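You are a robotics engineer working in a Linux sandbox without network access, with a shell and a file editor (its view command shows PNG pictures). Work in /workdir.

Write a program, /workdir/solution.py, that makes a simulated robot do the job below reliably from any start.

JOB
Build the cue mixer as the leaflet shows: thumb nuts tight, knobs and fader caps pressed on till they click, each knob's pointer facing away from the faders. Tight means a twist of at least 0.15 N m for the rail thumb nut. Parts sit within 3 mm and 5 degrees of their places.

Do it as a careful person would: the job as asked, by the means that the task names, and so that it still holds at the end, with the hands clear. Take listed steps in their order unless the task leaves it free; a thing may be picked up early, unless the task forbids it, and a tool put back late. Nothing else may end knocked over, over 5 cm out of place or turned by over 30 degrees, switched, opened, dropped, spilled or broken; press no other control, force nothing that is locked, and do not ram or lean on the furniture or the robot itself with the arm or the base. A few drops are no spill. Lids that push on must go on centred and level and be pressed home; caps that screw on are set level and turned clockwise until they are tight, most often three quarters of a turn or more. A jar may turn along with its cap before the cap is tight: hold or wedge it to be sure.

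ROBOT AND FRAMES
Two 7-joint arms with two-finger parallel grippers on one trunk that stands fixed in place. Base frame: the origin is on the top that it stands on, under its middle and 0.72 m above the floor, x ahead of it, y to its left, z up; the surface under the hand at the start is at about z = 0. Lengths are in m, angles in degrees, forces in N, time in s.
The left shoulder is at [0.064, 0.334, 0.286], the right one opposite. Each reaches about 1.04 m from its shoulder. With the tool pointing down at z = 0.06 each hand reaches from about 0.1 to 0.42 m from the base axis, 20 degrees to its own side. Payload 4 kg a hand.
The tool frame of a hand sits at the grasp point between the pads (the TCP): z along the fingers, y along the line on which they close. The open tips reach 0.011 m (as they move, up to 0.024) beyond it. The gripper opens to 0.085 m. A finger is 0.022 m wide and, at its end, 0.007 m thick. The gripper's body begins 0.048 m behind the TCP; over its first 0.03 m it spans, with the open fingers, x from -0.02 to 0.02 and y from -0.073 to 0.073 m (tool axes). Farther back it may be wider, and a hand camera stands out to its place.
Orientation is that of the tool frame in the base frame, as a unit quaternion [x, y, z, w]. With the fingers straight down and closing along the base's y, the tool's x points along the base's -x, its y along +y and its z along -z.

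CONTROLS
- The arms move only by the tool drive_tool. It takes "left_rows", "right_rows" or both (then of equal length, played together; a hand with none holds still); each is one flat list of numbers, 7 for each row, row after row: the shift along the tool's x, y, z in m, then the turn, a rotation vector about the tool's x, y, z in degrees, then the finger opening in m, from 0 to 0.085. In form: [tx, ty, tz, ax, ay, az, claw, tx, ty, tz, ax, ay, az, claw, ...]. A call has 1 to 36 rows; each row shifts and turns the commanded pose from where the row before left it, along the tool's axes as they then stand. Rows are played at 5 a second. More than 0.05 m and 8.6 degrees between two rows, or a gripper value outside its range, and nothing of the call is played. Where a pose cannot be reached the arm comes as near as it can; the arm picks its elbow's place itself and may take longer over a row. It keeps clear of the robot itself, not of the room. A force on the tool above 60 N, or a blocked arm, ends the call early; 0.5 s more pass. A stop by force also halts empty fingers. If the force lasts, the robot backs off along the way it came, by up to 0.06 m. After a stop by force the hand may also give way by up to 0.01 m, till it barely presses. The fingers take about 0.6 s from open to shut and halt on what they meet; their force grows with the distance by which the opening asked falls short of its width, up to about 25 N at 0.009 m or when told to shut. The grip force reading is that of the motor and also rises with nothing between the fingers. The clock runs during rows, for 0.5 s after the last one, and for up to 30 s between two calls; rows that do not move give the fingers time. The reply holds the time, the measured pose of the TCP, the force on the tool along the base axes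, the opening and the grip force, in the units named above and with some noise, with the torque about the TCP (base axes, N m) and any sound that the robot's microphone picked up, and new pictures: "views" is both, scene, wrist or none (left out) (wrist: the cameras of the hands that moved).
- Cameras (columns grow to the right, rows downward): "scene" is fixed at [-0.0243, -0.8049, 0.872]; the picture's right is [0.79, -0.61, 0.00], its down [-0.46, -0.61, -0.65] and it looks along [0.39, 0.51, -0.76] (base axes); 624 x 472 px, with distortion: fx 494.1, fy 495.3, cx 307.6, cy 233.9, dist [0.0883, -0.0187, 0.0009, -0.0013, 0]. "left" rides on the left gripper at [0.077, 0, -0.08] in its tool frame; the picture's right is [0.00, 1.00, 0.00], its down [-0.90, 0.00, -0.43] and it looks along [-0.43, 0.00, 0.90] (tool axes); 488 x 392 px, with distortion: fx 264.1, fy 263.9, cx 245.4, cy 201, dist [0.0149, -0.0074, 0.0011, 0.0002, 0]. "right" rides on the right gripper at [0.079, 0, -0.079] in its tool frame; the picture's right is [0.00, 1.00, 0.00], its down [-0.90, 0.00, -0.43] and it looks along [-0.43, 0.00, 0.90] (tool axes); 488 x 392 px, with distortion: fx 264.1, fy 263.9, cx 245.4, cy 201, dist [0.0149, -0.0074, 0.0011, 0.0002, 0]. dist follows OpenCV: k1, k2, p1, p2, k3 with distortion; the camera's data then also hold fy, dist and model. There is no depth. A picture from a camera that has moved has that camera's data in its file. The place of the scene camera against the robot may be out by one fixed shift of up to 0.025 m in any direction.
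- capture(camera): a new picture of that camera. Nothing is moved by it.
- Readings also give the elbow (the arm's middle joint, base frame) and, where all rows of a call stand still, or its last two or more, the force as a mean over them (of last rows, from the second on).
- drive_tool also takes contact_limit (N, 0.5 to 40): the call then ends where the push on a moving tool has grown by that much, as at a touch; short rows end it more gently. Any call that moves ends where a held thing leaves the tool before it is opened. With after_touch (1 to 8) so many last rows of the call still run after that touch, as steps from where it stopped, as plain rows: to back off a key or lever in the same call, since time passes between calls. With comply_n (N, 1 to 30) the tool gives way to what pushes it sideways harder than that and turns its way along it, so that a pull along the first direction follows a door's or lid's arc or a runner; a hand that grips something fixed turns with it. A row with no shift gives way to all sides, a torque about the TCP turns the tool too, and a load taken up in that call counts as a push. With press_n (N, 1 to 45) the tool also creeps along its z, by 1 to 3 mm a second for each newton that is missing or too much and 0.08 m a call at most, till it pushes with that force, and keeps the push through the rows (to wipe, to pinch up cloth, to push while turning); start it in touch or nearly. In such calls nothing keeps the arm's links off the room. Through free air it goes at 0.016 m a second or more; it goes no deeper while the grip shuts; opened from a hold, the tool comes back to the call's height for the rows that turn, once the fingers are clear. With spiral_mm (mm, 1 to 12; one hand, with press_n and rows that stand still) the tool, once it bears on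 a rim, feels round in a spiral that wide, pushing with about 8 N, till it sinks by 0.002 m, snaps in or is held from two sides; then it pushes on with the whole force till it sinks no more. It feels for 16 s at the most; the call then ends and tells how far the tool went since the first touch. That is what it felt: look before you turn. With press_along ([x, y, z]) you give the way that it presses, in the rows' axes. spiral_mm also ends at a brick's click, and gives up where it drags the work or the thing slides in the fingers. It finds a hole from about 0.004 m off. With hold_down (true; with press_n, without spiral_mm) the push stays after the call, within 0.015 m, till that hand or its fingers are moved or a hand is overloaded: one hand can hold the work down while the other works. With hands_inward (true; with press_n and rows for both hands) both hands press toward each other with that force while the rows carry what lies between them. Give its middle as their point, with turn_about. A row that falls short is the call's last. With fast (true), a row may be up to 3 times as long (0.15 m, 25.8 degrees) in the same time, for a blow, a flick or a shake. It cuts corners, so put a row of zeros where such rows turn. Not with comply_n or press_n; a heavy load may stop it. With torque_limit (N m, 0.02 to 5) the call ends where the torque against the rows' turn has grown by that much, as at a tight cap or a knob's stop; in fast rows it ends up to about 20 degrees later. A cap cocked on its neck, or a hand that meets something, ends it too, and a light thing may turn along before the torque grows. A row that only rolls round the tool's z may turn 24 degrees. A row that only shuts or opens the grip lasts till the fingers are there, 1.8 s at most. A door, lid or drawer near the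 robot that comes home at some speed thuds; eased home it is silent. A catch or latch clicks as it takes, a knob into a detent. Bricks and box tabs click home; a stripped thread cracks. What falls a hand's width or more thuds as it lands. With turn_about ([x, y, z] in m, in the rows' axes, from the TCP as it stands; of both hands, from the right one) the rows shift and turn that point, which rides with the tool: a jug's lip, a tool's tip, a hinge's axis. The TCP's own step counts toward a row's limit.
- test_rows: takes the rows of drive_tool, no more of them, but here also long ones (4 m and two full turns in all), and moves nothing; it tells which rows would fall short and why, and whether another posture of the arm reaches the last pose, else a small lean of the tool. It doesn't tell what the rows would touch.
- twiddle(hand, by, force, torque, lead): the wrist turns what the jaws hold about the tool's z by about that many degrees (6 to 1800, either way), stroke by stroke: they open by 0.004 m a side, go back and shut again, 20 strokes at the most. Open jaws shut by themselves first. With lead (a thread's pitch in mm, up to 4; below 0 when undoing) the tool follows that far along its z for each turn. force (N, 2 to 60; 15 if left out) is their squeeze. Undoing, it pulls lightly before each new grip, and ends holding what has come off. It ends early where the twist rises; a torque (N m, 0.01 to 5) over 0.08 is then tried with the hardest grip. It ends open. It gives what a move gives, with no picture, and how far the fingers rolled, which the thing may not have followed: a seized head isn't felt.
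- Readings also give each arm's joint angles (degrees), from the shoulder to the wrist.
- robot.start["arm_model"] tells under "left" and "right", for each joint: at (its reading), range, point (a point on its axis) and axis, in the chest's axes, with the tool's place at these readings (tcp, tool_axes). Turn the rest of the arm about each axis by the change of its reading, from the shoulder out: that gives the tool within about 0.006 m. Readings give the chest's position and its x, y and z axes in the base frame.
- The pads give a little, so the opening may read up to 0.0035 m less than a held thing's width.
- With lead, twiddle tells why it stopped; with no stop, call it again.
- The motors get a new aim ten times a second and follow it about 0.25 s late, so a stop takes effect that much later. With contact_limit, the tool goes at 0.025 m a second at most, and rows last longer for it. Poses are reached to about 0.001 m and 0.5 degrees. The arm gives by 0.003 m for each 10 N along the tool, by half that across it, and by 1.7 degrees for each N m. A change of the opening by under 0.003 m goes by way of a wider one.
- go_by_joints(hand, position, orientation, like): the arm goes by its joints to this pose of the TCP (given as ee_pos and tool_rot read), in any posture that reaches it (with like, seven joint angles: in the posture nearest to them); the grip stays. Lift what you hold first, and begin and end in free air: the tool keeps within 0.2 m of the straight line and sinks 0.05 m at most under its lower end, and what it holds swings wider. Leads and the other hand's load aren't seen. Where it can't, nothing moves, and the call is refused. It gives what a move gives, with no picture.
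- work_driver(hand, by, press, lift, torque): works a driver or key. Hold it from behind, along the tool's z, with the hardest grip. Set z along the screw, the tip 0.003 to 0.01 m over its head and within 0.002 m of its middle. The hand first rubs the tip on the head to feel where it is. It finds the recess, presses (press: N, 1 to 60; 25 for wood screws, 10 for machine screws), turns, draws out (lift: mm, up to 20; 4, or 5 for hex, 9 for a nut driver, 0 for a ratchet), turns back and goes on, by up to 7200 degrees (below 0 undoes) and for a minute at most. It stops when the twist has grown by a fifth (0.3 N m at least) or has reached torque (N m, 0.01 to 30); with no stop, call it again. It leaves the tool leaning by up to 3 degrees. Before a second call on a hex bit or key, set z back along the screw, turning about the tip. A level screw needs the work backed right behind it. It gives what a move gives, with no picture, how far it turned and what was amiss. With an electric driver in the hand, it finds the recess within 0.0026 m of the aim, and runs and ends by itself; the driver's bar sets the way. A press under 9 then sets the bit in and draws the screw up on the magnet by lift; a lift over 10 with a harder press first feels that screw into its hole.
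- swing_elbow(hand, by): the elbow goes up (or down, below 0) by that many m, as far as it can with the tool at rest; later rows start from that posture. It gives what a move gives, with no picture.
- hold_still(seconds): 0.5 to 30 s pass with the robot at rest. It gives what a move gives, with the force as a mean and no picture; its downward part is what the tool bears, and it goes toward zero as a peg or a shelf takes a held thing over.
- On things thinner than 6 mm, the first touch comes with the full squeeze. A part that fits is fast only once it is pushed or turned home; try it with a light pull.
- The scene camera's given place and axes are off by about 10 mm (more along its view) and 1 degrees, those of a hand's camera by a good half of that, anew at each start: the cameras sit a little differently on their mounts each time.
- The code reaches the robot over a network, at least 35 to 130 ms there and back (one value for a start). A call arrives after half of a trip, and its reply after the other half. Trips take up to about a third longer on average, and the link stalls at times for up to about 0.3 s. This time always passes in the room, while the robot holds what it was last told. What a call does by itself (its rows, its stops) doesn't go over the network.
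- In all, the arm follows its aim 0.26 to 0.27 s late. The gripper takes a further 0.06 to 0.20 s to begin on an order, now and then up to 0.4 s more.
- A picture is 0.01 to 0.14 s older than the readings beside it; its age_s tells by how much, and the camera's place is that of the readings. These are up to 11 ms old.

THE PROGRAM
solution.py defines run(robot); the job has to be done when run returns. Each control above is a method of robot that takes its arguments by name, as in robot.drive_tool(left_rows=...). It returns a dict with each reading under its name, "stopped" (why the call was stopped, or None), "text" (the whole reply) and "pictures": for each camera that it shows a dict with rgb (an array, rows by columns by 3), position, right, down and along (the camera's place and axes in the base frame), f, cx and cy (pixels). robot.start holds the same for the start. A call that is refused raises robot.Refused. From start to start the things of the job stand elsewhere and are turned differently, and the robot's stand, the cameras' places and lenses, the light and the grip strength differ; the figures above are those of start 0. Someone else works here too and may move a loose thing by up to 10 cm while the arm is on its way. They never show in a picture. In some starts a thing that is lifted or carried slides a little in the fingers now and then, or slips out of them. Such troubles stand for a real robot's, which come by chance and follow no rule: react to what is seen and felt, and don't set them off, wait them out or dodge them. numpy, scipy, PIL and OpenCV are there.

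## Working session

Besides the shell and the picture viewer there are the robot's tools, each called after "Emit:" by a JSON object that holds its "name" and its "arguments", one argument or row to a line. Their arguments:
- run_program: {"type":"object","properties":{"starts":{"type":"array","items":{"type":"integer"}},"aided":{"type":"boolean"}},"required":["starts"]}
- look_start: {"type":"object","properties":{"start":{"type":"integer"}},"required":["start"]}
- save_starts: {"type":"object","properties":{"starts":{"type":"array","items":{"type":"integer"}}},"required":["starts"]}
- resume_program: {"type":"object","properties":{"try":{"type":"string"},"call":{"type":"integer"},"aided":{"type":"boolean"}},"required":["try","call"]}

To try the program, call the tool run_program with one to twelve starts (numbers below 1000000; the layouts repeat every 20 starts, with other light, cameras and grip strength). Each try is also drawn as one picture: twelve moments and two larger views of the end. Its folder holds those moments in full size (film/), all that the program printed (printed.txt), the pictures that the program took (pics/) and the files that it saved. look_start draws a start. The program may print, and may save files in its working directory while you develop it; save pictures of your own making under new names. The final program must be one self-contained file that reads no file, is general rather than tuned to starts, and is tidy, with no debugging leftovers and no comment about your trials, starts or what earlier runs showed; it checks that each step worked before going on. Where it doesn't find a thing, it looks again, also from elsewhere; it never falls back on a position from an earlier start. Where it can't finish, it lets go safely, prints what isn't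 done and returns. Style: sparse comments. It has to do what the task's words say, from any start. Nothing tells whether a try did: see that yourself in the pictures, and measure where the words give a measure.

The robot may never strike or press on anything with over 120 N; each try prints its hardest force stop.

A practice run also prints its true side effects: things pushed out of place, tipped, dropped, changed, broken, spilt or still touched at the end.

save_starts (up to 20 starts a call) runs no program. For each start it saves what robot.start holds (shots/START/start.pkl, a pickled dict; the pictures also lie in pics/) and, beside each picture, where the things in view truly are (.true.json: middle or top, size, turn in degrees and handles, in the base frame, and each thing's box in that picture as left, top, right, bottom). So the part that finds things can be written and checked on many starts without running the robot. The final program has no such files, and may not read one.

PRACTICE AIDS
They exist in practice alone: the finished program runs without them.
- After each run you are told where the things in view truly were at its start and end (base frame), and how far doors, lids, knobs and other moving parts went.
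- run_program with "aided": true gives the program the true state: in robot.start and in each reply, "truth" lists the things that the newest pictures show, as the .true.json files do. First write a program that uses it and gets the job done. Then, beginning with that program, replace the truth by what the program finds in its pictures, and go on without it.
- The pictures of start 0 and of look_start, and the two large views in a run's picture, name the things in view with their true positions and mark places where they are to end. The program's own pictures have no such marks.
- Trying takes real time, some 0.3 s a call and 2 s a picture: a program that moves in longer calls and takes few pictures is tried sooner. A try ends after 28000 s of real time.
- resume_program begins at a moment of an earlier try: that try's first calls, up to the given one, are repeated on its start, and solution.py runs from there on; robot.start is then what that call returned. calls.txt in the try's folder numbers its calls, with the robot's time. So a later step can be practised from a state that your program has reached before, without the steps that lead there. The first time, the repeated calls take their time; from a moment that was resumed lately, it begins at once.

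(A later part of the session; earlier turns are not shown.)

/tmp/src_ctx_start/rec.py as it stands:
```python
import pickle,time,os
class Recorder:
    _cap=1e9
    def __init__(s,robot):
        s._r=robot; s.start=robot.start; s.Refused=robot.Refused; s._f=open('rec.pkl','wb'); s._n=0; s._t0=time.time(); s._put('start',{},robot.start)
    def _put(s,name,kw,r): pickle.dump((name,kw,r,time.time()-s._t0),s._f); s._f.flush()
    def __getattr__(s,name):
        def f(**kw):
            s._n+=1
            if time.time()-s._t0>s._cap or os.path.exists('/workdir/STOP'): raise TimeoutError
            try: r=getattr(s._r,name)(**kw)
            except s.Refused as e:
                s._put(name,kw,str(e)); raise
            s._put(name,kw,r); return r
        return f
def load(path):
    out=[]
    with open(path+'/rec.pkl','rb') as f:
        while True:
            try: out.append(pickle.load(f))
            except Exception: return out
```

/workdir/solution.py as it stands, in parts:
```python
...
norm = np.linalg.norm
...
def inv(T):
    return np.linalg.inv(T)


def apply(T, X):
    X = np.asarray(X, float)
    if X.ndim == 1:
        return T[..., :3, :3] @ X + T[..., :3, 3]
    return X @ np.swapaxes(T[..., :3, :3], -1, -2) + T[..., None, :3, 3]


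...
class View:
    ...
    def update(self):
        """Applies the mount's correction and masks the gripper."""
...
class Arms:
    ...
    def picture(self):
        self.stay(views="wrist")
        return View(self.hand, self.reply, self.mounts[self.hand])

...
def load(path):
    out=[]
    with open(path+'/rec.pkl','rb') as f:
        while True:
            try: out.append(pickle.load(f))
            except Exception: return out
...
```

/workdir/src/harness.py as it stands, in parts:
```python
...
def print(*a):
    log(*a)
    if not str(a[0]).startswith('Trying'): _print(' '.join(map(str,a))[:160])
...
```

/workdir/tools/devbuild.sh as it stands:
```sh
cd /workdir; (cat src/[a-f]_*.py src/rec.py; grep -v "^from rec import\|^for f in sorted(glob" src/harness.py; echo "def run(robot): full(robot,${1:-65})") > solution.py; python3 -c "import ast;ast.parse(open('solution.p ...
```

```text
  File "solution.py", line 2137, in full
    except Exception: log(traceback.format_exc()); _print(traceback.format_exc()[-300:])
                      ~~~^^^^^^^^^^^^^^^^^^^^^^^^
  File "solution.py", line 2073, in log
    def log(*a): print(f'[{REC._n}]',*a,file=LOG,flush=True)
                 ~~~~~^^^^^^^^^^^^^^^^^^^^^^^^^^^^^^^^^^^^^^
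TypeError: print() got an unexpected keyword argument 'file'

start 79: the program crashed; ended at 3 s after 2 calls; force stops 0; side effects: none; picture: runs/026_start79/film.png
truly, at the start (base frame, m): mixer frame middle [0.217, -0.135, 0.03], turned 179.0 degrees; vocal strip middle [0.533, -0.069, 0.022], turned 86.0 degrees; guitar strip middle [0.445, 0.401, 0.022], turned -79.0 degrees; drum strip middle [0.26, 0.157, 0.03], turned -90.0 degrees; master strip middle [0.37, 0.244, 0.031], turned -90.0 degrees; clamp rail middle [0.434, -0.405, 0.021], turned -90.0 degrees; clamp rail middle [0.474, -0.405, 0.021], turned -90.0 degrees; rail thumb nut middle [0.184, -0.557, 0.008], turned 114.0 degrees; rail thumb nut middle [0.459, -0.57, 0.008], turned -95.0 degrees; rail thumb nut middle [0.341, -0.586, 0.008], turned 3.0 degrees; rail thumb nut middle [0.24, -0.468, 0.009], turned 35.0 degrees; vocal knob middle [0.134, -0.37, 0.009], turned 149.0 degrees; guitar knob middle [0.222, -0.308, 0.009], turned -87.0 degrees; drum knob middle [0.406, -0.169, 0.009], turned 84.0 degrees; vocal knob middle [0.197, -0.419, 0.009], turned -93.0 degrees; guitar knob middle [0.287, -0.426, 0.018], turned -93.0 degrees
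truly, at the end (base frame, m): mixer frame middle [0.217, -0.135, 0.03], turned 179.0 degrees; vocal strip middle [0.533, -0.069, 0.022], turned 86.0 degrees; guitar strip middle [0.445, 0.401, 0.022], turned -79.0 degrees; drum strip middle [0.26, 0.157, 0.03], turned -90.0 degrees; master strip middle [0.37, 0.244, 0.031], turned -90.0 degrees; clamp rail middle [0.434, -0.405, 0.021], turned -90.0 degrees; clamp rail middle [0.474, -0.405, 0.021], turned -90.0 degrees; rail thumb nut middle [0.184, -0.557, 0.008], turned 114.0 degrees; rail thumb nut middle [0.459, -0.57, 0.008], turned -95.0 degrees; rail thumb nut middle [0.341, -0.586, 0.008], turned 3.0 degrees; rail thumb nut middle [0.24, -0.468, 0.009], turned 35.0 degrees; vocal knob middle [0.134, -0.37, 0.009], turned 149.0 degrees; guitar knob middle [0.222, -0.308, 0.009], turned -87.0 degrees; drum knob middle [0.406, -0.169, 0.009], turned 84.0 degrees; vocal knob middle [0.197, -0.419, 0.009], turned -93.0 degrees; guitar knob middle [0.287, -0.426, 0.018], turned -93.0 degrees
Traceback (most recent call last):
  File "solution.py", line 2136, in full
    try: _job(REC)
         ~~~~^^^^^
  File "solution.py", line 2042, in run
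    builder.build()
    ~~~~~~~~~~~~~^^
  File "solution.py", line 2013, in build
    self.persist(self.get_ready)
    ~~~~~~~~~~~~^^^^^^^^^^^^^^^^
  File "solution.py", line 1992, in persist
    return step(*arguments)
  File "solution.py", line 2091, in g
    try: r=f(self,*a,**k)
           ~^^^^^^^^^^^^^
  File "solution.py", line 1620, in get_ready
    overview = self.survey()
  File "solution.py", line 2090, in g
    n=REC._n; x=before(self,*a,**k) if before else None
                ~~~~~~^^^^^^^^^^^^^
  File "solution.py", line 2107, in <lambda>
    for nm in ('set_down','search_near','survey','free_hand','screw_down','make_room'): hook(Builder,nm,lambda b,*a,nm=nm,**k:log(nm))
                                                                                                                              ~~~^^^^
  File "solution.py", line 2073, in log
    def log(*a): print(f'[{REC._n}]',*a,file=LOG,flush=True)
                 ~~~~~^^^^^^^^^^^^^^^^^^^^^^^^^^^^^^^^^^^^^^
TypeError: print() got an unexpected keyword argument 'file'

During handling of the above exception, another exception occurred:

Traceback (most recent call last):
  File "solution.py", line 2139, in run
    def run(robot): full(robot,65)
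                    ~~~~^^^^^^^^^^
  File "solution.py", line 2137, in full
    except Exception: log(traceback.format_exc()); _print(traceback.format_exc()[-300:])
                      ~~~^^^^^^^^^^^^^^^^^^^^^^^^
  File "solution.py", line 2073, in log
    def log(*a): print(f'[{REC._n}]',*a,file=LOG,flush=True)
                 ~~~~~^^^^^^^^^^^^^^^^^^^^^^^^^^^^^^^^^^^^^^
TypeError: print() got an unexpected keyword argument 'file'

start 76: the program crashed; ended at 3 s after 2 calls; force stops 0; side effects: none; picture: runs/026_start76/film.png
truly, at the start (base frame, m): mixer frame middle [0.268, -0.239, 0.03], turned -86.0 degrees; vocal strip middle [0.508, -0.236, 0.022], turned -45.0 degrees; guitar strip middle [0.327, 0.231, 0.028], turned -46.0 degrees; drum strip middle [0.382, -0.049, 0.031], turned 88.0 degrees; master strip middle [0.182, 0.025, 0.021], turned 177.0 degrees; clamp rail middle [0.384, -0.555, 0.021], turned -90.0 degrees; clamp rail middle [0.424, -0.555, 0.021], turned -90.0 degrees; rail thumb nut middle [0.315, -0.58, 0.017], turned -142.0 degrees; rail thumb nut middle [0.391, -0.725, 0.008], turned -82.0 degrees; rail thumb nut middle [0.116, -0.481, 0.008], turned -147.0 degrees; rail thumb nut middle [0.139, -0.424, 0.008], turned -49.0 degrees; vocal knob middle [0.261, -0.805, 0.009], turned -165.0 degrees; guitar knob middle [0.459, -0.398, 0.009], turned 172.0 degrees; drum knob middle [0.218, -0.517, 0.018], turned 144.0 degrees; vocal knob middle [0.263, -0.538, 0.018], turned -20.0 degrees; guitar knob middle [0.28, -0.643, 0.018], turned -15.0 degrees
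truly, at the end (base frame, m): mixer frame middle [0.268, -0.239, 0.03], turned -86.0 degrees; vocal strip middle [0.508, -0.236, 0.022], turned -45.0 degrees; guitar strip middle [0.327, 0.231, 0.028], turned -46.0 degrees; drum strip middle [0.382, -0.049, 0.031], turned 88.0 degrees; master strip middle [0.182, 0.025, 0.021], turned 177.0 degrees; clamp rail middle [0.384, -0.555, 0.021], turned -90.0 degrees; clamp rail middle [0.424, -0.555, 0.021], turned -90.0 degrees; rail thumb nut middle [0.315, -0.58, 0.017], turned -142.0 degrees; rail thumb nut middle [0.391, -0.725, 0.008], turned -82.0 degrees; rail thumb nut middle [0.116, -0.481, 0.008], turned -147.0 degrees; rail thumb nut middle [0.139, -0.424, 0.008], turned -49.0 degrees; vocal knob middle [0.261, -0.805, 0.009], turned -165.0 degrees; guitar knob middle [0.459, -0.398, 0.009], turned 172.0 degrees; drum knob middle [0.218, -0.517, 0.018], turned 144.0 degrees; vocal knob middle [0.263, -0.538, 0.018], turned -20.0 degrees; guitar knob middle [0.28, -0.643, 0.018], turned -15.0 degrees
Traceback (most recent call last):
  File "solution.py", line 2136, in full
    try: _job(REC)
         ~~~~^^^^^
  File "solution.py", line 2042, in run
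    builder.build()
    ~~~~~~~~~~~~~^^
  File "solution.py", line 2013, in build
    self.persist(self.get_ready)
    ~~~~~~~~~~~~^^^^^^^^^^^^^^^^
  File "solution.py", line 1992, in persist
    return step(*arguments)
  File "solution.py", line 2091, in g
    try: r=f(self,*a,**k)
           ~^^^^^^^^^^^^^
  File "solution.py", line 1620, in get_ready
    overview = self.survey()
  File "solution.py", line 2090, in g
    n=REC._n; x=before(self,*a,**k) if before else None
                ~~~~~~^^^^^^^^^^^^^
  File "solution.py", line 2107, in <lambda>
    for nm in ('set_down','search_near','survey','free_hand','screw_down','make_room'): hook(Builder,nm,lambda b,*a,nm=nm,**k:log(nm))
                                                                                                                              ~~~^^^^
  File "solution.py", line 2073, in log
    def log(*a): print(f'[{REC._n}]',*a,file=LOG,flush=True)
                 ~~~~~^^^^^^^^^^^^^^^^^^^^^^^^^^^^^^^^^^^^^^
TypeError: print() got an unexpected keyword argument 'file'

During handling of the above exception, another exception occurred:

Traceback (most recent call last):
  File "solution.py", line 2139, in run
    def run(robot): full(robot,65)
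                    ~~~~^^^^^^^^^^
  File "solution.py", line 2137, in full
    except Exception: log(traceback.format_exc()); _print(traceback.format_exc()[-300:])
                      ~~~^^^^^^^^^^^^^^^^^^^^^^^^
  File "solution.py", line 2073, in log
    def log(*a): print(f'[{REC._n}]',*a,file=LOG,flush=True)
                 ~~~~~^^^^^^^^^^^^^^^^^^^^^^^^^^^^^^^^^^^^^^
TypeError: print() got an unexpected keyword argument 'file'

start 78: the program crashed; ended at 3 s after 2 calls; force stops 0; side effects: none; picture: runs/026_start78/film.png
truly, at the start (base frame, m): mixer frame middle [0.46, 0.342, 0.03], turned -4.0 degrees; vocal strip middle [0.393, 0.723, 0.031], turned 82.0 degrees; guitar strip middle [0.23, 0.833, 0.022], turned 102.0 degrees; drum strip middle [0.248, 0.41, 0.022], turned -160.0 degrees; master strip middle [0.483, 0.583, 0.029], turned -44.0 degrees; clamp rail middle [0.434, -0.005, 0.021], turned -90.0 degrees; clamp rail middle [0.474, -0.005, 0.021], turned -90.0 degrees; rail thumb nut middle [0.453, 0.197, 0.008], turned -89.0 degrees; rail thumb nut middle [0.465, -0.175, 0.008], turned 18.0 degrees; rail thumb nut middle [0.288, 0.219, 0.008], turned -177.0 degrees; rail thumb nut middle [0.383, -0.192, 0.008], turned -124.0 degrees; vocal knob middle [0.209, 0.146, 0.009], turned -45.0 degrees; guitar knob middle [0.281, -0.092, 0.018], turned 12.0 degrees; drum knob middle [0.471, 0.136, 0.009], turned 61.0 degrees; guitar knob middle [0.225, -0.038, 0.009], turned -97.0 degrees; drum knob middle [0.165, 0.274, 0.009], turned -106.0 degrees
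truly, at the end (base frame, m): mixer frame middle [0.46, 0.342, 0.03], turned -4.0 degrees; vocal strip middle [0.393, 0.723, 0.031], turned 82.0 degrees; guitar strip middle [0.23, 0.833, 0.022], turned 102.0 degrees; drum strip middle [0.248, 0.41, 0.022], turned -160.0 degrees; master strip middle [0.483, 0.583, 0.029], turned -44.0 degrees; clamp rail middle [0.434, -0.005, 0.021], turned -90.0 degrees; clamp rail middle [0.474, -0.005, 0.021], turned -90.0 degrees; rail thumb nut middle [0.453, 0.197, 0.008], turned -89.0 degrees; rail thumb nut middle [0.465, -0.175, 0.008], turned 18.0 degrees; rail thumb nut middle [0.288, 0.219, 0.008], turned -177.0 degrees; rail thumb nut middle [0.383, -0.192, 0.008], turned -124.0 degrees; vocal knob middle [0.209, 0.146, 0.009], turned -45.0 degrees; guitar knob middle [0.281, -0.092, 0.018], turned 12.0 degrees; drum knob middle [0.471, 0.136, 0.009], turned 61.0 degrees; guitar knob middle [0.225, -0.038, 0.009], turned -97.0 degrees; drum knob middle [0.165, 0.274, 0.009], turned -106.0 degrees
Traceback (most recent call last):
  File "solution.py", line 2136, in full
    try: _job(REC)
         ~~~~^^^^^
  File "solution.py", line 2042, in run
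    builder.build()
    ~~~~~~~~~~~~~^^
  File "solution.py", line 2013, in build
    self.persist(self.get_ready)
    ~~~~~~~~~~~~^^^^^^^^^^^^^^^^
  File "solution.py", line 1992, in persist
    return step(*arguments)
  File "solution.py", line 2091, in g
    try: r=f(self,*a,**k)
           ~^^^^^^^^^^^^^
  File "solution.py", line 1620, in get_ready
    overview = self.survey()
  File "solution.py", line 2090, in g
    n=REC._n; x=before(self,*a,**k) if before else None
                ~~~~~~^^^^^^^^^^^^^
  File "solution.py", line 2107, in <lambda>
    for nm in ('set_down','search_near','survey','free_hand','screw_down','make_room'): hook(Builder,nm,lambda b,*a,nm=nm,**k:log(nm))
                                                                                                                              ~~~^^^^
  File "solution.py", line 2073, in log
    def log(*a): print(f'[{REC._n}]',*a,file=LOG,flush=True)
                 ~~~~~^^^^^^^^^^^^^^^^^^^^^^^^^^^^^^^^^^^^^^
TypeError: print() got an unexpected keyword argument 'file'

During handling of the above exception, another exception occurred:

Traceback (most recent call last):
  File "solution.py", line 2139, in run
    def run(robot): full(robot,65)
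                    ~~~~^^^^^^^^^^
  File "solution.py", line 2137, in full
    except Exception: log(traceback.format_exc()); _print(traceback.format_exc()[-300:])
                      ~~~^^^^^^^^^^^^^^^^^^^^^^^^
  File "solution.py", line 2073, in log
    def log(*a): print(f'[{REC._n}]',*a,file=LOG,flush=True)
                 ~~~~~^^^^^^^^^^^^^^^^^^^^^^^^^^^^^^^^^^^^^^
TypeError: print() got an unexpected keyword argument 'file'

start 60: the program crashed; ended at 2 s after 2 calls; force stops 0; side effects: none; picture: runs/026_start60/film.png
truly, at the start (base frame, m): mixer frame middle [0.533, -0.091, 0.03], turned -79.0 degrees; vocal strip middle [0.248, -0.058, 0.022], turned 1.0 degrees; guitar strip middle [0.346, 0.391, 0.027], turned 14.0 degrees; drum strip middle [0.319, 0.159, 0.031], turned -91.0 degrees; master strip middle [0.37, 0.244, 0.031], turned -90.0 degrees; clamp rail middle [0.434, -0.405, 0.021], turned -90.0 degrees; clamp rail middle [0.474, -0.405, 0.021], turned -90.0 degrees; rail thumb nut middle [0.205, -0.522, 0.008], turned -59.0 degrees; rail thumb nut middle [0.242, -0.594, 0.008], turned -49.0 degrees; rail thumb nut middle [0.359, -0.432, 0.017], turned 103.0 degrees; rail thumb nut middle [0.193, -0.462, 0.008], turned -55.0 degrees; vocal knob middle [0.52, -0.277, 0.009], turned -90.0 degrees; guitar knob middle [0.319, -0.12, 0.009], turned 49.0 degrees; drum knob middle [0.159, -0.361, 0.009], turned -49.0 degrees; vocal knob middle [0.322, -0.302, 0.018], turned -25.0 degrees; guitar knob middle [0.143, -0.263, 0.009], turned -107.0 degrees
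truly, at the end (base frame, m): mixer frame middle [0.533, -0.091, 0.03], turned -79.0 degrees; vocal strip middle [0.248, -0.058, 0.022], turned 1.0 degrees; guitar strip middle [0.346, 0.391, 0.027], turned 14.0 degrees; drum strip middle [0.319, 0.159, 0.031], turned -91.0 degrees; master strip middle [0.37, 0.244, 0.031], turned -90.0 degrees; clamp rail middle [0.434, -0.405, 0.021], turned -90.0 degrees; clamp rail middle [0.474, -0.405, 0.021], turned -90.0 degrees; rail thumb nut middle [0.205, -0.522, 0.008], turned -59.0 degrees; rail thumb nut middle [0.242, -0.594, 0.008], turned -49.0 degrees; rail thumb nut middle [0.359, -0.432, 0.017], turned 103.0 degrees; rail thumb nut middle [0.193, -0.462, 0.008], turned -55.0 degrees; vocal knob middle [0.52, -0.277, 0.009], turned -90.0 degrees; guitar knob middle [0.319, -0.12, 0.009], turned 49.0 degrees; drum knob middle [0.159, -0.361, 0.009], turned -49.0 degrees; vocal knob middle [0.322, -0.302, 0.018], turned -25.0 degrees; guitar knob middle [0.143, -0.263, 0.009], turned -107.0 degrees
Traceback (most recent call last):
  File "solution.py", line 2136, in full
    try: _job(REC)
         ~~~~^^^^^
  File "solution.py", line 2042, in run
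    builder.build()
    ~~~~~~~~~~~~~^^
  File "solution.py", line 2013, in build
    self.persist(self.get_ready)
    ~~~~~~~~~~~~^^^^^^^^^^^^^^^^
  File "solution.py", line 1992, in persist
    return step(*arguments)
  File "solution.py", line 2091, in g
    try: r=f(self,*a,**k)
           ~^^^^^^^^^^^^^
  File "solution.py", line 1620, in get_ready
    overview = self.survey()
  File "solution.py", line 2090, in g
    n=REC._n; x=before(self,*a,**k) if before else None
                ~~~~~~^^^^^^^^^^^^^
  File "solution.py", line 2107, in <lambda>
    for nm in ('set_down','search_near','survey','free_hand','screw_down','make_room'): hook(Builder,nm,lambda b,*a,nm=nm,**k:log(nm))
                                                                                                                              ~~~^^^^
  File "solution.py", line 2073, in log
    def log(*a): print(f'[{REC._n}]',*a,file=LOG,flush=True)
                 ~~~~~^^^^^^^^^^^^^^^^^^^^^^^^^^^^^^^^^^^^^^
TypeError: print() got an unexpected keyword argument 'file'

During handling of the above exception, another exception occurred:

Traceback (most recent call last):
  File "solution.py", line 2139, in run
    def run(robot): full(robot,65)
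                    ~~~~^^^^^^^^^^
  File "solution.py", line 2137, in full
    except Exception: log(traceback.format_exc()); _print(traceback.format_exc()[-300:])
                      ~~~^^^^^^^^^^^^^^^^^^^^^^^^
  File "solution.py", line 2073, in log
    def log(*a): print(f'[{REC._n}]',*a,file=LOG,flush=True)
                 ~~~~~^^^^^^^^^^^^^^^^^^^^^^^^^^^^^^^^^^^^^^
TypeError: print() got an unexpected keyword argument 'file'

start 61: the program crashed; ended at 2 s after 2 calls; force stops 0; side effects: none; picture: runs/026_start61/film.png
truly, at the start (base frame, m): mixer frame middle [0.352, -0.207, 0.03], turned -42.0 degrees; vocal strip middle [0.208, 0.033, 0.031], turned -45.0 degrees; guitar strip middle [0.04, 0.177, 0.027], turned -114.0 degrees; drum strip middle [0.256, -0.016, 0.031], turned -45.0 degrees; master strip middle [0.16, 0.081, 0.031], turned -45.0 degrees; clamp rail middle [0.664, -0.333, 0.021], turned -45.0 degrees; clamp rail middle [0.692, -0.305, 0.021], turned -45.0 degrees; rail thumb nut middle [0.497, -0.547, 0.008], turned 19.0 degrees; rail thumb nut middle [0.527, -0.468, 0.011], turned 128.0 degrees; rail thumb nut middle [0.454, -0.477, 0.008], turned 5.0 degrees; rail thumb nut middle [0.565, -0.411, 0.017], turned -77.0 degrees; vocal knob middle [0.565, -0.204, 0.009], turned -111.0 degrees; guitar knob middle [0.521, -0.397, 0.018], turned -133.0 degrees; drum knob middle [0.515, -0.282, 0.009], turned -144.0 degrees; vocal knob middle [0.539, -0.117, 0.009], turned 37.0 degrees; guitar knob middle [0.562, -0.566, 0.009], turned 81.0 degrees
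truly, at the end (base frame, m): mixer frame middle [0.352, -0.207, 0.03], turned -42.0 degrees; vocal strip middle [0.208, 0.033, 0.031], turned -45.0 degrees; guitar strip middle [0.04, 0.177, 0.027], turned -114.0 degrees; drum strip middle [0.256, -0.016, 0.031], turned -45.0 degrees; master strip middle [0.16, 0.081, 0.031], turned -45.0 degrees; clamp rail middle [0.664, -0.333, 0.021], turned -45.0 degrees; clamp rail middle [0.692, -0.305, 0.021], turned -45.0 degrees; rail thumb nut middle [0.497, -0.547, 0.008], turned 19.0 degrees; rail thumb nut middle [0.527, -0.468, 0.011], turned 128.0 degrees; rail thumb nut middle [0.454, -0.477, 0.008], turned 5.0 degrees; rail thumb nut middle [0.565, -0.411, 0.017], turned -77.0 degrees; vocal knob middle [0.565, -0.204, 0.009], turned -111.0 degrees; guitar knob middle [0.521, -0.397, 0.018], turned -133.0 degrees; drum knob middle [0.515, -0.282, 0.009], turned -144.0 degrees; vocal knob middle [0.539, -0.117, 0.009], turned 37.0 degrees; guitar knob middle [0.562, -0.566, 0.009], turned 81.0 degrees
Traceback (most recent call last):
  File "solution.py", line 2136, in full
    try: _job(REC)
         ~~~~^^^^^
  File "solution.py", line 2042, in run
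    builder.build()
    ~~~~~~~~~~~~~^^
  File "solution.py", line 2013, in build
    self.persist(self.get_ready)
    ~~~~~~~~~~~~^^^^^^^^^^^^^^^^
  File "solution.py", line 1992, in persist
    return step(*arguments)
  File "solution.py", line 2091, in g
    try: r=f(self,*a,**k)
           ~^^^^^^^^^^^^^
  File "solution.py", line 1620, in get_ready
    overview = self.survey()
  File "solution.py", line 2090, in g
    n=REC._n; x=before(self,*a,**k) if before else None
                ~~~~~~^^^^^^^^^^^^^
  File "solution.py", line 2107, in <lambda>
    for nm in ('set_down','search_near','survey','free_hand','screw_down','make_room'): hook(Builder,nm,lambda b,*a,nm=nm,**k:log(nm))
                                                                                                                              ~~~^^^^
  File "solution.py", line 2073, in log
    def log(*a): print(f'[{REC._n}]',*a,file=LOG,flush=True)
                 ~~~~~^^^^^^^^^^^^^^^^^^^^^^^^^^^^^^^^^^^^^^
TypeError: print() got an unexpected keyword argument 'file'

During handling of the above exception, another exception occurred:

Traceback (most recent call last):
  File "solution.py", line 2139, in run
    def run(robot): full(robot,65)
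                    ~~~~^^^^^^^^^^
  File "solution.py", line 2137, in full
    except Exception: log(traceback.format_exc()); _print(traceback.format_exc()[-300:])
                      ~~~^^^^^^^^^^^^^^^^^^^^^^^^
  File "solution.py", line 2073, in log
    def log(*a): print(f'[{REC._n}]',*a,file=LOG,flush=True)
                 ~~~~~^^^^^^^^^^^^^^^^^^^^^^^^^^^^^^^^^^^^^^
TypeError: print() got an unexpected keyword argument 'file'

start 62: the program crashed; ended at 3 s after 2 calls; force stops 0; side effects: none; picture: runs/026_start62/film.png
truly, at the start (base frame, m): mixer frame middle [0.31, -0.336, 0.03], turned 0.0 degrees; vocal strip middle [0.37, -0.024, 0.031], turned -90.0 degrees; guitar strip middle [0.282, 0.218, 0.022], turned 141.0 degrees; drum strip middle [0.589, -0.284, 0.022], turned 114.0 degrees; master strip middle [0.294, -0.119, 0.031], turned -76.0 degrees; clamp rail middle [0.434, -0.605, 0.021], turned -90.0 degrees; clamp rail middle [0.474, -0.605, 0.021], turned -90.0 degrees; rail thumb nut middle [0.242, -0.467, 0.008], turned 80.0 degrees; rail thumb nut middle [0.335, -0.834, 0.008], turned -89.0 degrees; rail thumb nut middle [0.141, -0.749, 0.008], turned -54.0 degrees; rail thumb nut middle [0.323, -0.746, 0.008], turned -92.0 degrees; vocal knob middle [0.286, -0.641, 0.018], turned 100.0 degrees; guitar knob middle [0.179, -0.588, 0.009], turned -40.0 degrees; drum knob middle [0.327, -0.454, 0.009], turned 16.0 degrees; vocal knob middle [0.287, -0.496, 0.018], turned -146.0 degrees; guitar knob middle [0.515, -0.381, 0.009], turned -77.0 degrees
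truly, at the end (base frame, m): mixer frame middle [0.31, -0.336, 0.03], turned 0.0 degrees; vocal strip middle [0.37, -0.024, 0.031], turned -90.0 degrees; guitar strip middle [0.282, 0.218, 0.022], turned 141.0 degrees; drum strip middle [0.589, -0.284, 0.022], turned 114.0 degrees; master strip middle [0.294, -0.119, 0.031], turned -76.0 degrees; clamp rail middle [0.434, -0.605, 0.021], turned -90.0 degrees; clamp rail middle [0.474, -0.605, 0.021], turned -90.0 degrees; rail thumb nut middle [0.242, -0.467, 0.008], turned 80.0 degrees; rail thumb nut middle [0.335, -0.834, 0.008], turned -89.0 degrees; rail thumb nut middle [0.141, -0.749, 0.008], turned -54.0 degrees; rail thumb nut middle [0.323, -0.746, 0.008], turned -92.0 degrees; vocal knob middle [0.286, -0.641, 0.018], turned 100.0 degrees; guitar knob middle [0.179, -0.588, 0.009], turned -40.0 degrees; drum knob middle [0.327, -0.454, 0.009], turned 16.0 degrees; vocal knob middle [0.287, -0.496, 0.018], turned -146.0 degrees; guitar knob middle [0.515, -0.381, 0.009], turned -77.0 degrees
Traceback (most recent call last):
  File "solution.py", line 2136, in full
    try: _job(REC)
         ~~~~^^^^^
  File "solution.py", line 2042, in run
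    builder.build()
    ~~~~~~~~~~~~~^^
  File "solution.py", line 2013, in build
    self.persist(self.get_ready)
    ~~~~~~~~~~~~^^^^^^^^^^^^^^^^
  File "solution.py", line 1992, in persist
    return step(*arguments)
  File "solution.py", line 2091, in g
    try: r=f(self,*a,**k)
           ~^^^^^^^^^^^^^
  File "solution.py", line 1620, in get_ready
    overview = self.survey()
  File "solution.py", line 2090, in g
    n=REC._n; x=before(self,*a,**k) if before else None
                ~~~~~~^^^^^^^^^^^^^
  File "solution.py", line 2107, in <lambda>
    for nm in ('set_down','search_near','survey','free_hand','screw_down','make_room'): hook(Builder,nm,lambda b,*a,nm=nm,**k:log(nm))
                                                                                                                              ~~~^^^^
  File "solution.py", line 2073, in log
    def log(*a): print(f'[{REC._n}]',*a,file=LOG,flush=True)
                 ~~~~~^^^^^^^^^^^^^^^^^^^^^^^^^^^^^^^^^^^^^^
TypeError: print() got an unexpected keyword argument 'file'

During handling of the above exception, another exception occurred:

Traceback (most recent call last):
  File "solution.py", line 2139, in run
    def run(robot): full(robot,65)
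                    ~~~~^^^^^^^^^^
  File "solution.py", line 2137, in full
    except Exception: log(traceback.format_exc()); _print(traceback.format_exc()[-300:])
                      ~~~^^^^^^^^^^^^^^^^^^^^^^^^
  File "solution.py", line 2073, in log
    def log(*a): print(f'[{REC._n}]',*a,file=LOG,flush=True)
                 ~~~~~^^^^^^^^^^^^^^^^^^^^^^^^^^^^^^^^^^^^^^
TypeError: print() got an unexpected keyword argument 'file'

start 63: the program crashed; ended at 3 s after 2 calls; force stops 0; side effects: none; picture: runs/026_start63/film.png
truly, at the start (base frame, m): mixer frame middle [0.212, -0.022, 0.03], turned -5.0 degrees; vocal strip middle [0.37, 0.276, 0.031], turned -90.0 degrees; guitar strip middle [0.324, 0.474, 0.028], turned -123.0 degrees; drum strip middle [0.37, 0.208, 0.031], turned -90.0 degrees; master strip middle [0.37, 0.344, 0.031], turned -90.0 degrees; clamp rail middle [0.434, -0.305, 0.021], turned -90.0 degrees; clamp rail middle [0.474, -0.305, 0.021], turned -90.0 degrees; rail thumb nut middle [0.256, -0.51, 0.008], turned 52.0 degrees; rail thumb nut middle [0.257, -0.443, 0.01], turned -170.0 degrees; rail thumb nut middle [0.53, 0.028, 0.008], turned -5.0 degrees; rail thumb nut middle [0.208, -0.317, 0.008], turned 5.0 degrees; vocal knob middle [0.32, -0.179, 0.018], turned 35.0 degrees; guitar knob middle [0.279, -0.384, 0.018], turned 102.0 degrees; drum knob middle [0.552, 0.082, 0.009], turned -147.0 degrees; vocal knob middle [0.469, 0.008, 0.009], turned 170.0 degrees; guitar knob middle [0.596, -0.027, 0.009], turned -46.0 degrees
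truly, at the end (base frame, m): mixer frame middle [0.212, -0.022, 0.03], turned -5.0 degrees; vocal strip middle [0.37, 0.276, 0.031], turned -90.0 degrees; guitar strip middle [0.324, 0.474, 0.028], turned -123.0 degrees; drum strip middle [0.37, 0.208, 0.031], turned -90.0 degrees; master strip middle [0.37, 0.344, 0.031], turned -90.0 degrees; clamp rail middle [0.434, -0.305, 0.021], turned -90.0 degrees; clamp rail middle [0.474, -0.305, 0.021], turned -90.0 degrees; rail thumb nut middle [0.256, -0.51, 0.008], turned 52.0 degrees; rail thumb nut middle [0.257, -0.443, 0.01], turned -170.0 degrees; rail thumb nut middle [0.53, 0.028, 0.008], turned -5.0 degrees; rail thumb nut middle [0.208, -0.317, 0.008], turned 5.0 degrees; vocal knob middle [0.32, -0.179, 0.018], turned 35.0 degrees; guitar knob middle [0.279, -0.384, 0.018], turned 102.0 degrees; drum knob middle [0.552, 0.082, 0.009], turned -147.0 degrees; vocal knob middle [0.469, 0.008, 0.009], turned 170.0 degrees; guitar knob middle [0.596, -0.027, 0.009], turned -46.0 degrees
Traceback (most recent call last):
  File "solution.py", line 2136, in full
    try: _job(REC)
         ~~~~^^^^^
  File "solution.py", line 2042, in run
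    builder.build()
    ~~~~~~~~~~~~~^^
  File "solution.py", line 2013, in build
    self.persist(self.get_ready)
    ~~~~~~~~~~~~^^^^^^^^^^^^^^^^
  File "solution.py", line 1992, in persist
    return step(*arguments)
  File "solution.py", line 2091, in g
    try: r=f(self,*a,**k)
           ~^^^^^^^^^^^^^
  File "solution.py", line 1620, in get_ready
    overview = self.survey()
  File "solution.py", line 2090, in g
    n=REC._n; x=before(self,*a,**k) if before else None
                ~~~~~~^^^^^^^^^^^^^
  File "solution.py", line 2107, in <lambda>
    for nm in ('set_down','search_near','survey','free_hand','screw_down','make_room'): hook(Builder,nm,lambda b,*a,nm=nm,**k:log(nm))
                                                                                                                              ~~~^^^^
  File "solution.py", line 2073, in log
    def log(*a): print(f'[{REC._n}]',*a,file=LOG,flush=True)
                 ~~~~~^^^^^^^^^^^^^^^^^^^^^^^^^^^^^^^^^^^^^^
TypeError: print() got an unexpected keyword argument 'file'

During handling of the above exception, another exception occurred:

Traceback (most recent call last):
  File "solution.py", line 2139, in run
    def run(robot): full(robot,65)
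                    ~~~~^^^^^^^^^^
  File "solution.py", line 2137, in full
    except Exception: log(traceback.format_exc()); _print(traceback.format_exc()[-300:])
                      ~~~^^^^^^^^^^^^^^^^^^^^^^^^
  File "solution.py", line 2073, in log
    def log(*a): print(f'[{REC._n}]',*a,file=LOG,flush=True)
                 ~~~~~^^^^^^^^^^^^^^^^^^^^^^^^^^^^^^^^^^^^^^
TypeError: print() got an unexpected keyword argument 'file'

start 64: the program crashed; ended at 3 s after 2 calls; force stops 0; side effects: none; picture: runs/026_start64/film.png
truly, at the start (base frame, m): mixer frame middle [0.31, 0.312, 0.03], turned -87.0 degrees; vocal strip middle [0.351, 0.609, 0.031], turned -79.0 degrees; guitar strip middle [0.428, 0.755, 0.031], turned 70.0 degrees; drum strip middle [0.329, 0.529, 0.031], turned 92.0 degrees; master strip middle [0.544, 0.5, 0.022], turned -32.0 degrees; clamp rail middle [0.434, -0.005, 0.021], turned -90.0 degrees; clamp rail middle [0.474, -0.005, 0.021], turned -90.0 degrees; rail thumb nut middle [0.388, 0.143, 0.008], turned 130.0 degrees; rail thumb nut middle [0.339, -0.192, 0.008], turned 70.0 degrees; rail thumb nut middle [0.256, 0.142, 0.011], turned 4.0 degrees; vocal knob middle [0.452, 0.214, 0.009], turned -85.0 degrees; guitar knob middle [0.273, -0.101, 0.018], turned -76.0 degrees; drum knob middle [0.346, -0.06, 0.018], turned -153.0 degrees; vocal knob middle [0.246, -0.162, 0.009], turned -35.0 degrees; guitar knob middle [0.61, 0.24, 0.009], turned 174.0 degrees; drum knob middle [0.529, 0.303, 0.009], turned -170.0 degrees
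truly, at the end (base frame, m): mixer frame middle [0.31, 0.312, 0.03], turned -87.0 degrees; vocal strip middle [0.351, 0.609, 0.031], turned -79.0 degrees; guitar strip middle [0.428, 0.755, 0.031], turned 70.0 degrees; drum strip middle [0.329, 0.529, 0.031], turned 92.0 degrees; master strip middle [0.544, 0.5, 0.022], turned -32.0 degrees; clamp rail middle [0.434, -0.005, 0.021], turned -90.0 degrees; clamp rail middle [0.474, -0.005, 0.021], turned -90.0 degrees; rail thumb nut middle [0.388, 0.143, 0.008], turned 130.0 degrees; rail thumb nut middle [0.339, -0.192, 0.008], turned 70.0 degrees; rail thumb nut middle [0.256, 0.142, 0.011], turned 4.0 degrees; vocal knob middle [0.452, 0.214, 0.009], turned -85.0 degrees; guitar knob middle [0.273, -0.101, 0.018], turned -76.0 degrees; drum knob middle [0.346, -0.06, 0.018], turned -153.0 degrees; vocal knob middle [0.246, -0.162, 0.009], turned -35.0 degrees; guitar knob middle [0.61, 0.24, 0.009], turned 174.0 degrees; drum knob middle [0.529, 0.303, 0.009], turned -170.0 degrees
Traceback (most recent call last):
  File "solution.py", line 2136, in full
    try: _job(REC)
         ~~~~^^^^^
  File "solution.py", line 2042, in run
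    builder.build()
    ~~~~~~~~~~~~~^^
  File "solution.py", line 2013, in build
    self.persist(self.get_ready)
    ~~~~~~~~~~~~^^^^^^^^^^^^^^^^
  File "solution.py", line 1992, in persist
    return step(*arguments)
  File "solution.py", line 2091, in g
    try: r=f(self,*a,**k)
           ~^^^^^^^^^^^^^
  File "solution.py", line 1620, in get_ready
    overview = self.survey()
  File "solution.py", line 2090, in g
    n=REC._n; x=before(self,*a,**k) if before else None
                ~~~~~~^^^^^^^^^^^^^
  File "solution.py", line 2107, in <lambda>
    for nm in ('set_down','search_near','survey','free_hand','screw_down','make_room'): hook(Builder,nm,lambda b,*a,nm=nm,**k:log(nm))
                                                                                                                              ~~~^^^^
  File "solution.py", line 2073, in log
    def log(*a): print(f'[{REC._n}]',*a,file=LOG,flush=True)
                 ~~~~~^^^^^^^^^^^^^^^^^^^^^^^^^^^^^^^^^^^^^^
TypeError: print() got an unexpected keyword argument 'file'

During handling of the above exception, another exception occurred:

Traceback (most recent call last):
  File "solution.py", line 2139, in run
    def run(robot): full(robot,65)
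                    ~~~~^^^^^^^^^^
  File "solution.py", line 2137, in full
    except Exception: log(traceback.format_exc()); _print(traceback.format_exc()[-300:])
                      ~~~^^^^^^^^^^^^^^^^^^^^^^^^
  File "solution.py", line 2073, in log
    def log(*a): print(f'[{REC._n}]',*a,file=LOG,flush=True)
                 ~~~~~^^^^^^^^^^^^^^^^^^^^^^^^^^^^^^^^^^^^^^
TypeError: print() got an unexpected keyword argument 'file'

start 66: the program crashed; ended at 3 s after 2 calls; force stops 0; side effects: none; picture: runs/026_start66/film.png
truly, at the start (base frame, m): mixer frame middle [0.43, 0.33, 0.03], turned 178.0 degrees; vocal strip middle [0.37, 0.576, 0.031], turned -90.0 degrees; drum strip middle [0.37, 0.508, 0.031], turned -90.0 degrees; master strip middle [0.37, 0.644, 0.031], turned -90.0 degrees; clamp rail middle [0.434, -0.005, 0.021], turned -90.0 degrees; clamp rail middle [0.474, -0.005, 0.021], turned -90.0 degrees; rail thumb nut middle [0.557, 0.174, 0.008], turned -6.0 degrees; rail thumb nut middle [0.595, 0.27, 0.008], turned -170.0 degrees; rail thumb nut middle [0.312, 0.195, 0.008], turned -177.0 degrees; rail thumb nut middle [0.41, -0.196, 0.008], turned -9.0 degrees; vocal knob middle [0.158, 0.061, 0.009], turned 57.0 degrees; guitar knob middle [0.147, 0.228, 0.009], turned 63.0 degrees; drum knob middle [0.427, 0.175, 0.009], turned 10.0 degrees; vocal knob middle [0.276, -0.041, 0.018], turned 142.0 degrees; guitar knob middle [0.237, 0.134, 0.009], turned 146.0 degrees; drum knob middle [0.303, -0.167, 0.009], turned -150.0 degrees
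truly, at the end (base frame, m): mixer frame middle [0.43, 0.33, 0.03], turned 178.0 degrees; vocal strip middle [0.37, 0.576, 0.031], turned -90.0 degrees; drum strip middle [0.37, 0.508, 0.031], turned -90.0 degrees; master strip middle [0.37, 0.644, 0.031], turned -90.0 degrees; clamp rail middle [0.434, -0.005, 0.021], turned -90.0 degrees; clamp rail middle [0.474, -0.005, 0.021], turned -90.0 degrees; rail thumb nut middle [0.557, 0.174, 0.008], turned -6.0 degrees; rail thumb nut middle [0.595, 0.27, 0.008], turned -170.0 degrees; rail thumb nut middle [0.312, 0.195, 0.008], turned -177.0 degrees; rail thumb nut middle [0.41, -0.196, 0.008], turned -9.0 degrees; vocal knob middle [0.158, 0.061, 0.009], turned 57.0 degrees; guitar knob middle [0.147, 0.228, 0.009], turned 63.0 degrees; drum knob middle [0.427, 0.175, 0.009], turned 10.0 degrees; vocal knob middle [0.276, -0.041, 0.018], turned 142.0 degrees; guitar knob middle [0.237, 0.134, 0.009], turned 146.0 degrees; drum knob middle [0.303, -0.167, 0.009], turned -150.0 degrees
Traceback (most recent call last):
  File "solution.py", line 2136, in full
    try: _job(REC)
         ~~~~^^^^^
  File "solution.py", line 2042, in run
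    builder.build()
    ~~~~~~~~~~~~~^^
  File "solution.py", line 2013, in build
    self.persist(self.get_ready)
    ~~~~~~~~~~~~^^^^^^^^^^^^^^^^
  File "solution.py", line 1992, in persist
    return step(*arguments)
  File "solution.py", line 2091, in g
    try: r=f(self,*a,**k)
           ~^^^^^^^^^^^^^
  File "solution.py", line 1620, in get_ready
    overview = self.survey()
  File "solution.py", line 2090, in g
    n=REC._n; x=before(self,*a,**k) if before else None
                ~~~~~~^^^^^^^^^^^^^
  File "solution.py", line 2107, in <lambda>
    for nm in ('set_down','search_near','survey','free_hand','screw_down','make_room'): hook(Builder,nm,lambda b,*a,nm=nm,**k:log(nm))
                                                                                                                              ~~~^^^^
  File "solution.py", line 2073, in log
    def log(*a): print(f'[{REC._n}]',*a,file=LOG,flush=True)
                 ~~~~~^^^^^^^^^^^^^^^^^^^^^^^^^^^^^^^^^^^^^^
TypeError: print() got an unexpected keyword argument 'file'

During handling of the above exception, another exception occurred:

Traceback (most recent call last):
  File "solution.py", line 2139, in run
    def run(robot): full(robot,65)
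                    ~~~~^^^^^^^^^^
  File "solution.py", line 2137, in full
    except Exception: log(traceback.format_exc()); _print(traceback.format_exc()[-300:])
                      ~~~^^^^^^^^^^^^^^^^^^^^^^^^
  File "solution.py", line 2073, in log
    def log(*a): print(f'[{REC._n}]',*a,file=LOG,flush=True)
                 ~~~~~^^^^^^^^^^^^^^^^^^^^^^^^^^^^^^^^^^^^^^
TypeError: print() got an unexpected keyword argument 'file'
```

```bash
cd /workdir; sed -i "s/^def log(\*a): print(f'\[{REC._n}\]'/import builtins\ndef log(*a): builtins.print(f'[{REC._n}]'/" src/harness.py
cat > tools/smoke.py <<'E'
"""Kinematic fake robot: goes where it is told, shows the nearest recorded picture."""
import sys,os,runpy,pickle,copy,numpy as np
from scipy.spatial.transform import Rotation as Ro
os.makedirs('/tmp/smoke',exist_ok=True); os.chdir('/tmp/smoke')
f=open('/workdir/runs/%s/rec.pkl'%(sys.argv[1] if len(sys.argv)>1 else '025_start55'),'rb'); R=[]
for i in range(230):
    try: R.append(pickle.load(f))
    except EOFError: break
N=int(sys.argv[2]) if len(sys.argv)>2 else 110
class Done(BaseException): pass
class Robot:
    class Refused(Exception): pass
    def __init__(s): s.start=R[0][2]; s.r=dict(s.start,pictures={},stopped=None,text=''); s.n=0
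    def tick(s):
        s.n+=1; s.r=dict(s.r,pictures={})
        if s.n>N: raise Done
    def go_by_joints(s,hand,position,orientation,like):
        s.tick()
        if s.n%23==0: s.r[hand+'_joint angles']=list(like); raise s.Refused('no way')
        s.r.update({hand+'_ee_pos':position,hand+'_tool_rot':orientation,hand+'_joint angles':like}); return s.r
    def drive_tool(s,views=None,**k):
        s.tick(); h='left' if 'left_rows' in k else 'right'; p=np.array(s.r[h+'_ee_pos']); q=Ro.from_quat(s.r[h+'_tool_rot'])
        for row in np.reshape(k[h+'_rows'],(-1,7)):
            assert k.get('fast') or np.linalg.norm(row[:3])<.05 and np.linalg.norm(row[3:6])<8.6,row
            p=p+q.apply(row[:3]); q=q*Ro.from_rotvec(row[3:6],degrees=True)
        s.r.update({h+'_ee_pos':list(p),h+'_tool_rot':list(q.as_quat()),h+'_opening':row[6]})
        if views:
            b=min((r for _,_,r,_ in R[1:] if not isinstance(r,str) and h in r['pictures']),key=lambda r:np.linalg.norm(r[h+'_ee_pos']-p)+.1*(Ro.from_quat(r[h+'_tool_rot']).inv()*q).magnitude())
            s.r.update({k:v for k,v in b.items() if k.startswith(h) or k=='pictures'})
        return s.r
try: runpy.run_path('/workdir/solution.py')['run'](Robot())
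except Done: print('smoke ok')
E
bash tools/devbuild.sh; python3 tools/smoke.py 2>&1 | tail -5; tail -5 /tmp/smoke/log.txt | cut -c1-150;  python3 tools/smoke.py 025_start45 90 2>&1 | tail -5; tail -5 /tmp/smoke/log.txt | cut -c1-150; rm -rf runs/026*
```

```text
  2140  12739 106240 solution.py
smoke ok
[82]   ! fit Setback the grip missed the part
[82] Trying again: the grip missed the part
[82] free_hand
[91] inspect cream False strip [383. 195.  31.] 0
[91] search_near
smoke ok
[80] free_hand
[82] pick right lean 0 open 12 to [282. 309.   0.]
[88]   ! grip Setback the grip missed the part
[88] Trying again: the grip missed the part
[88] free_hand
```

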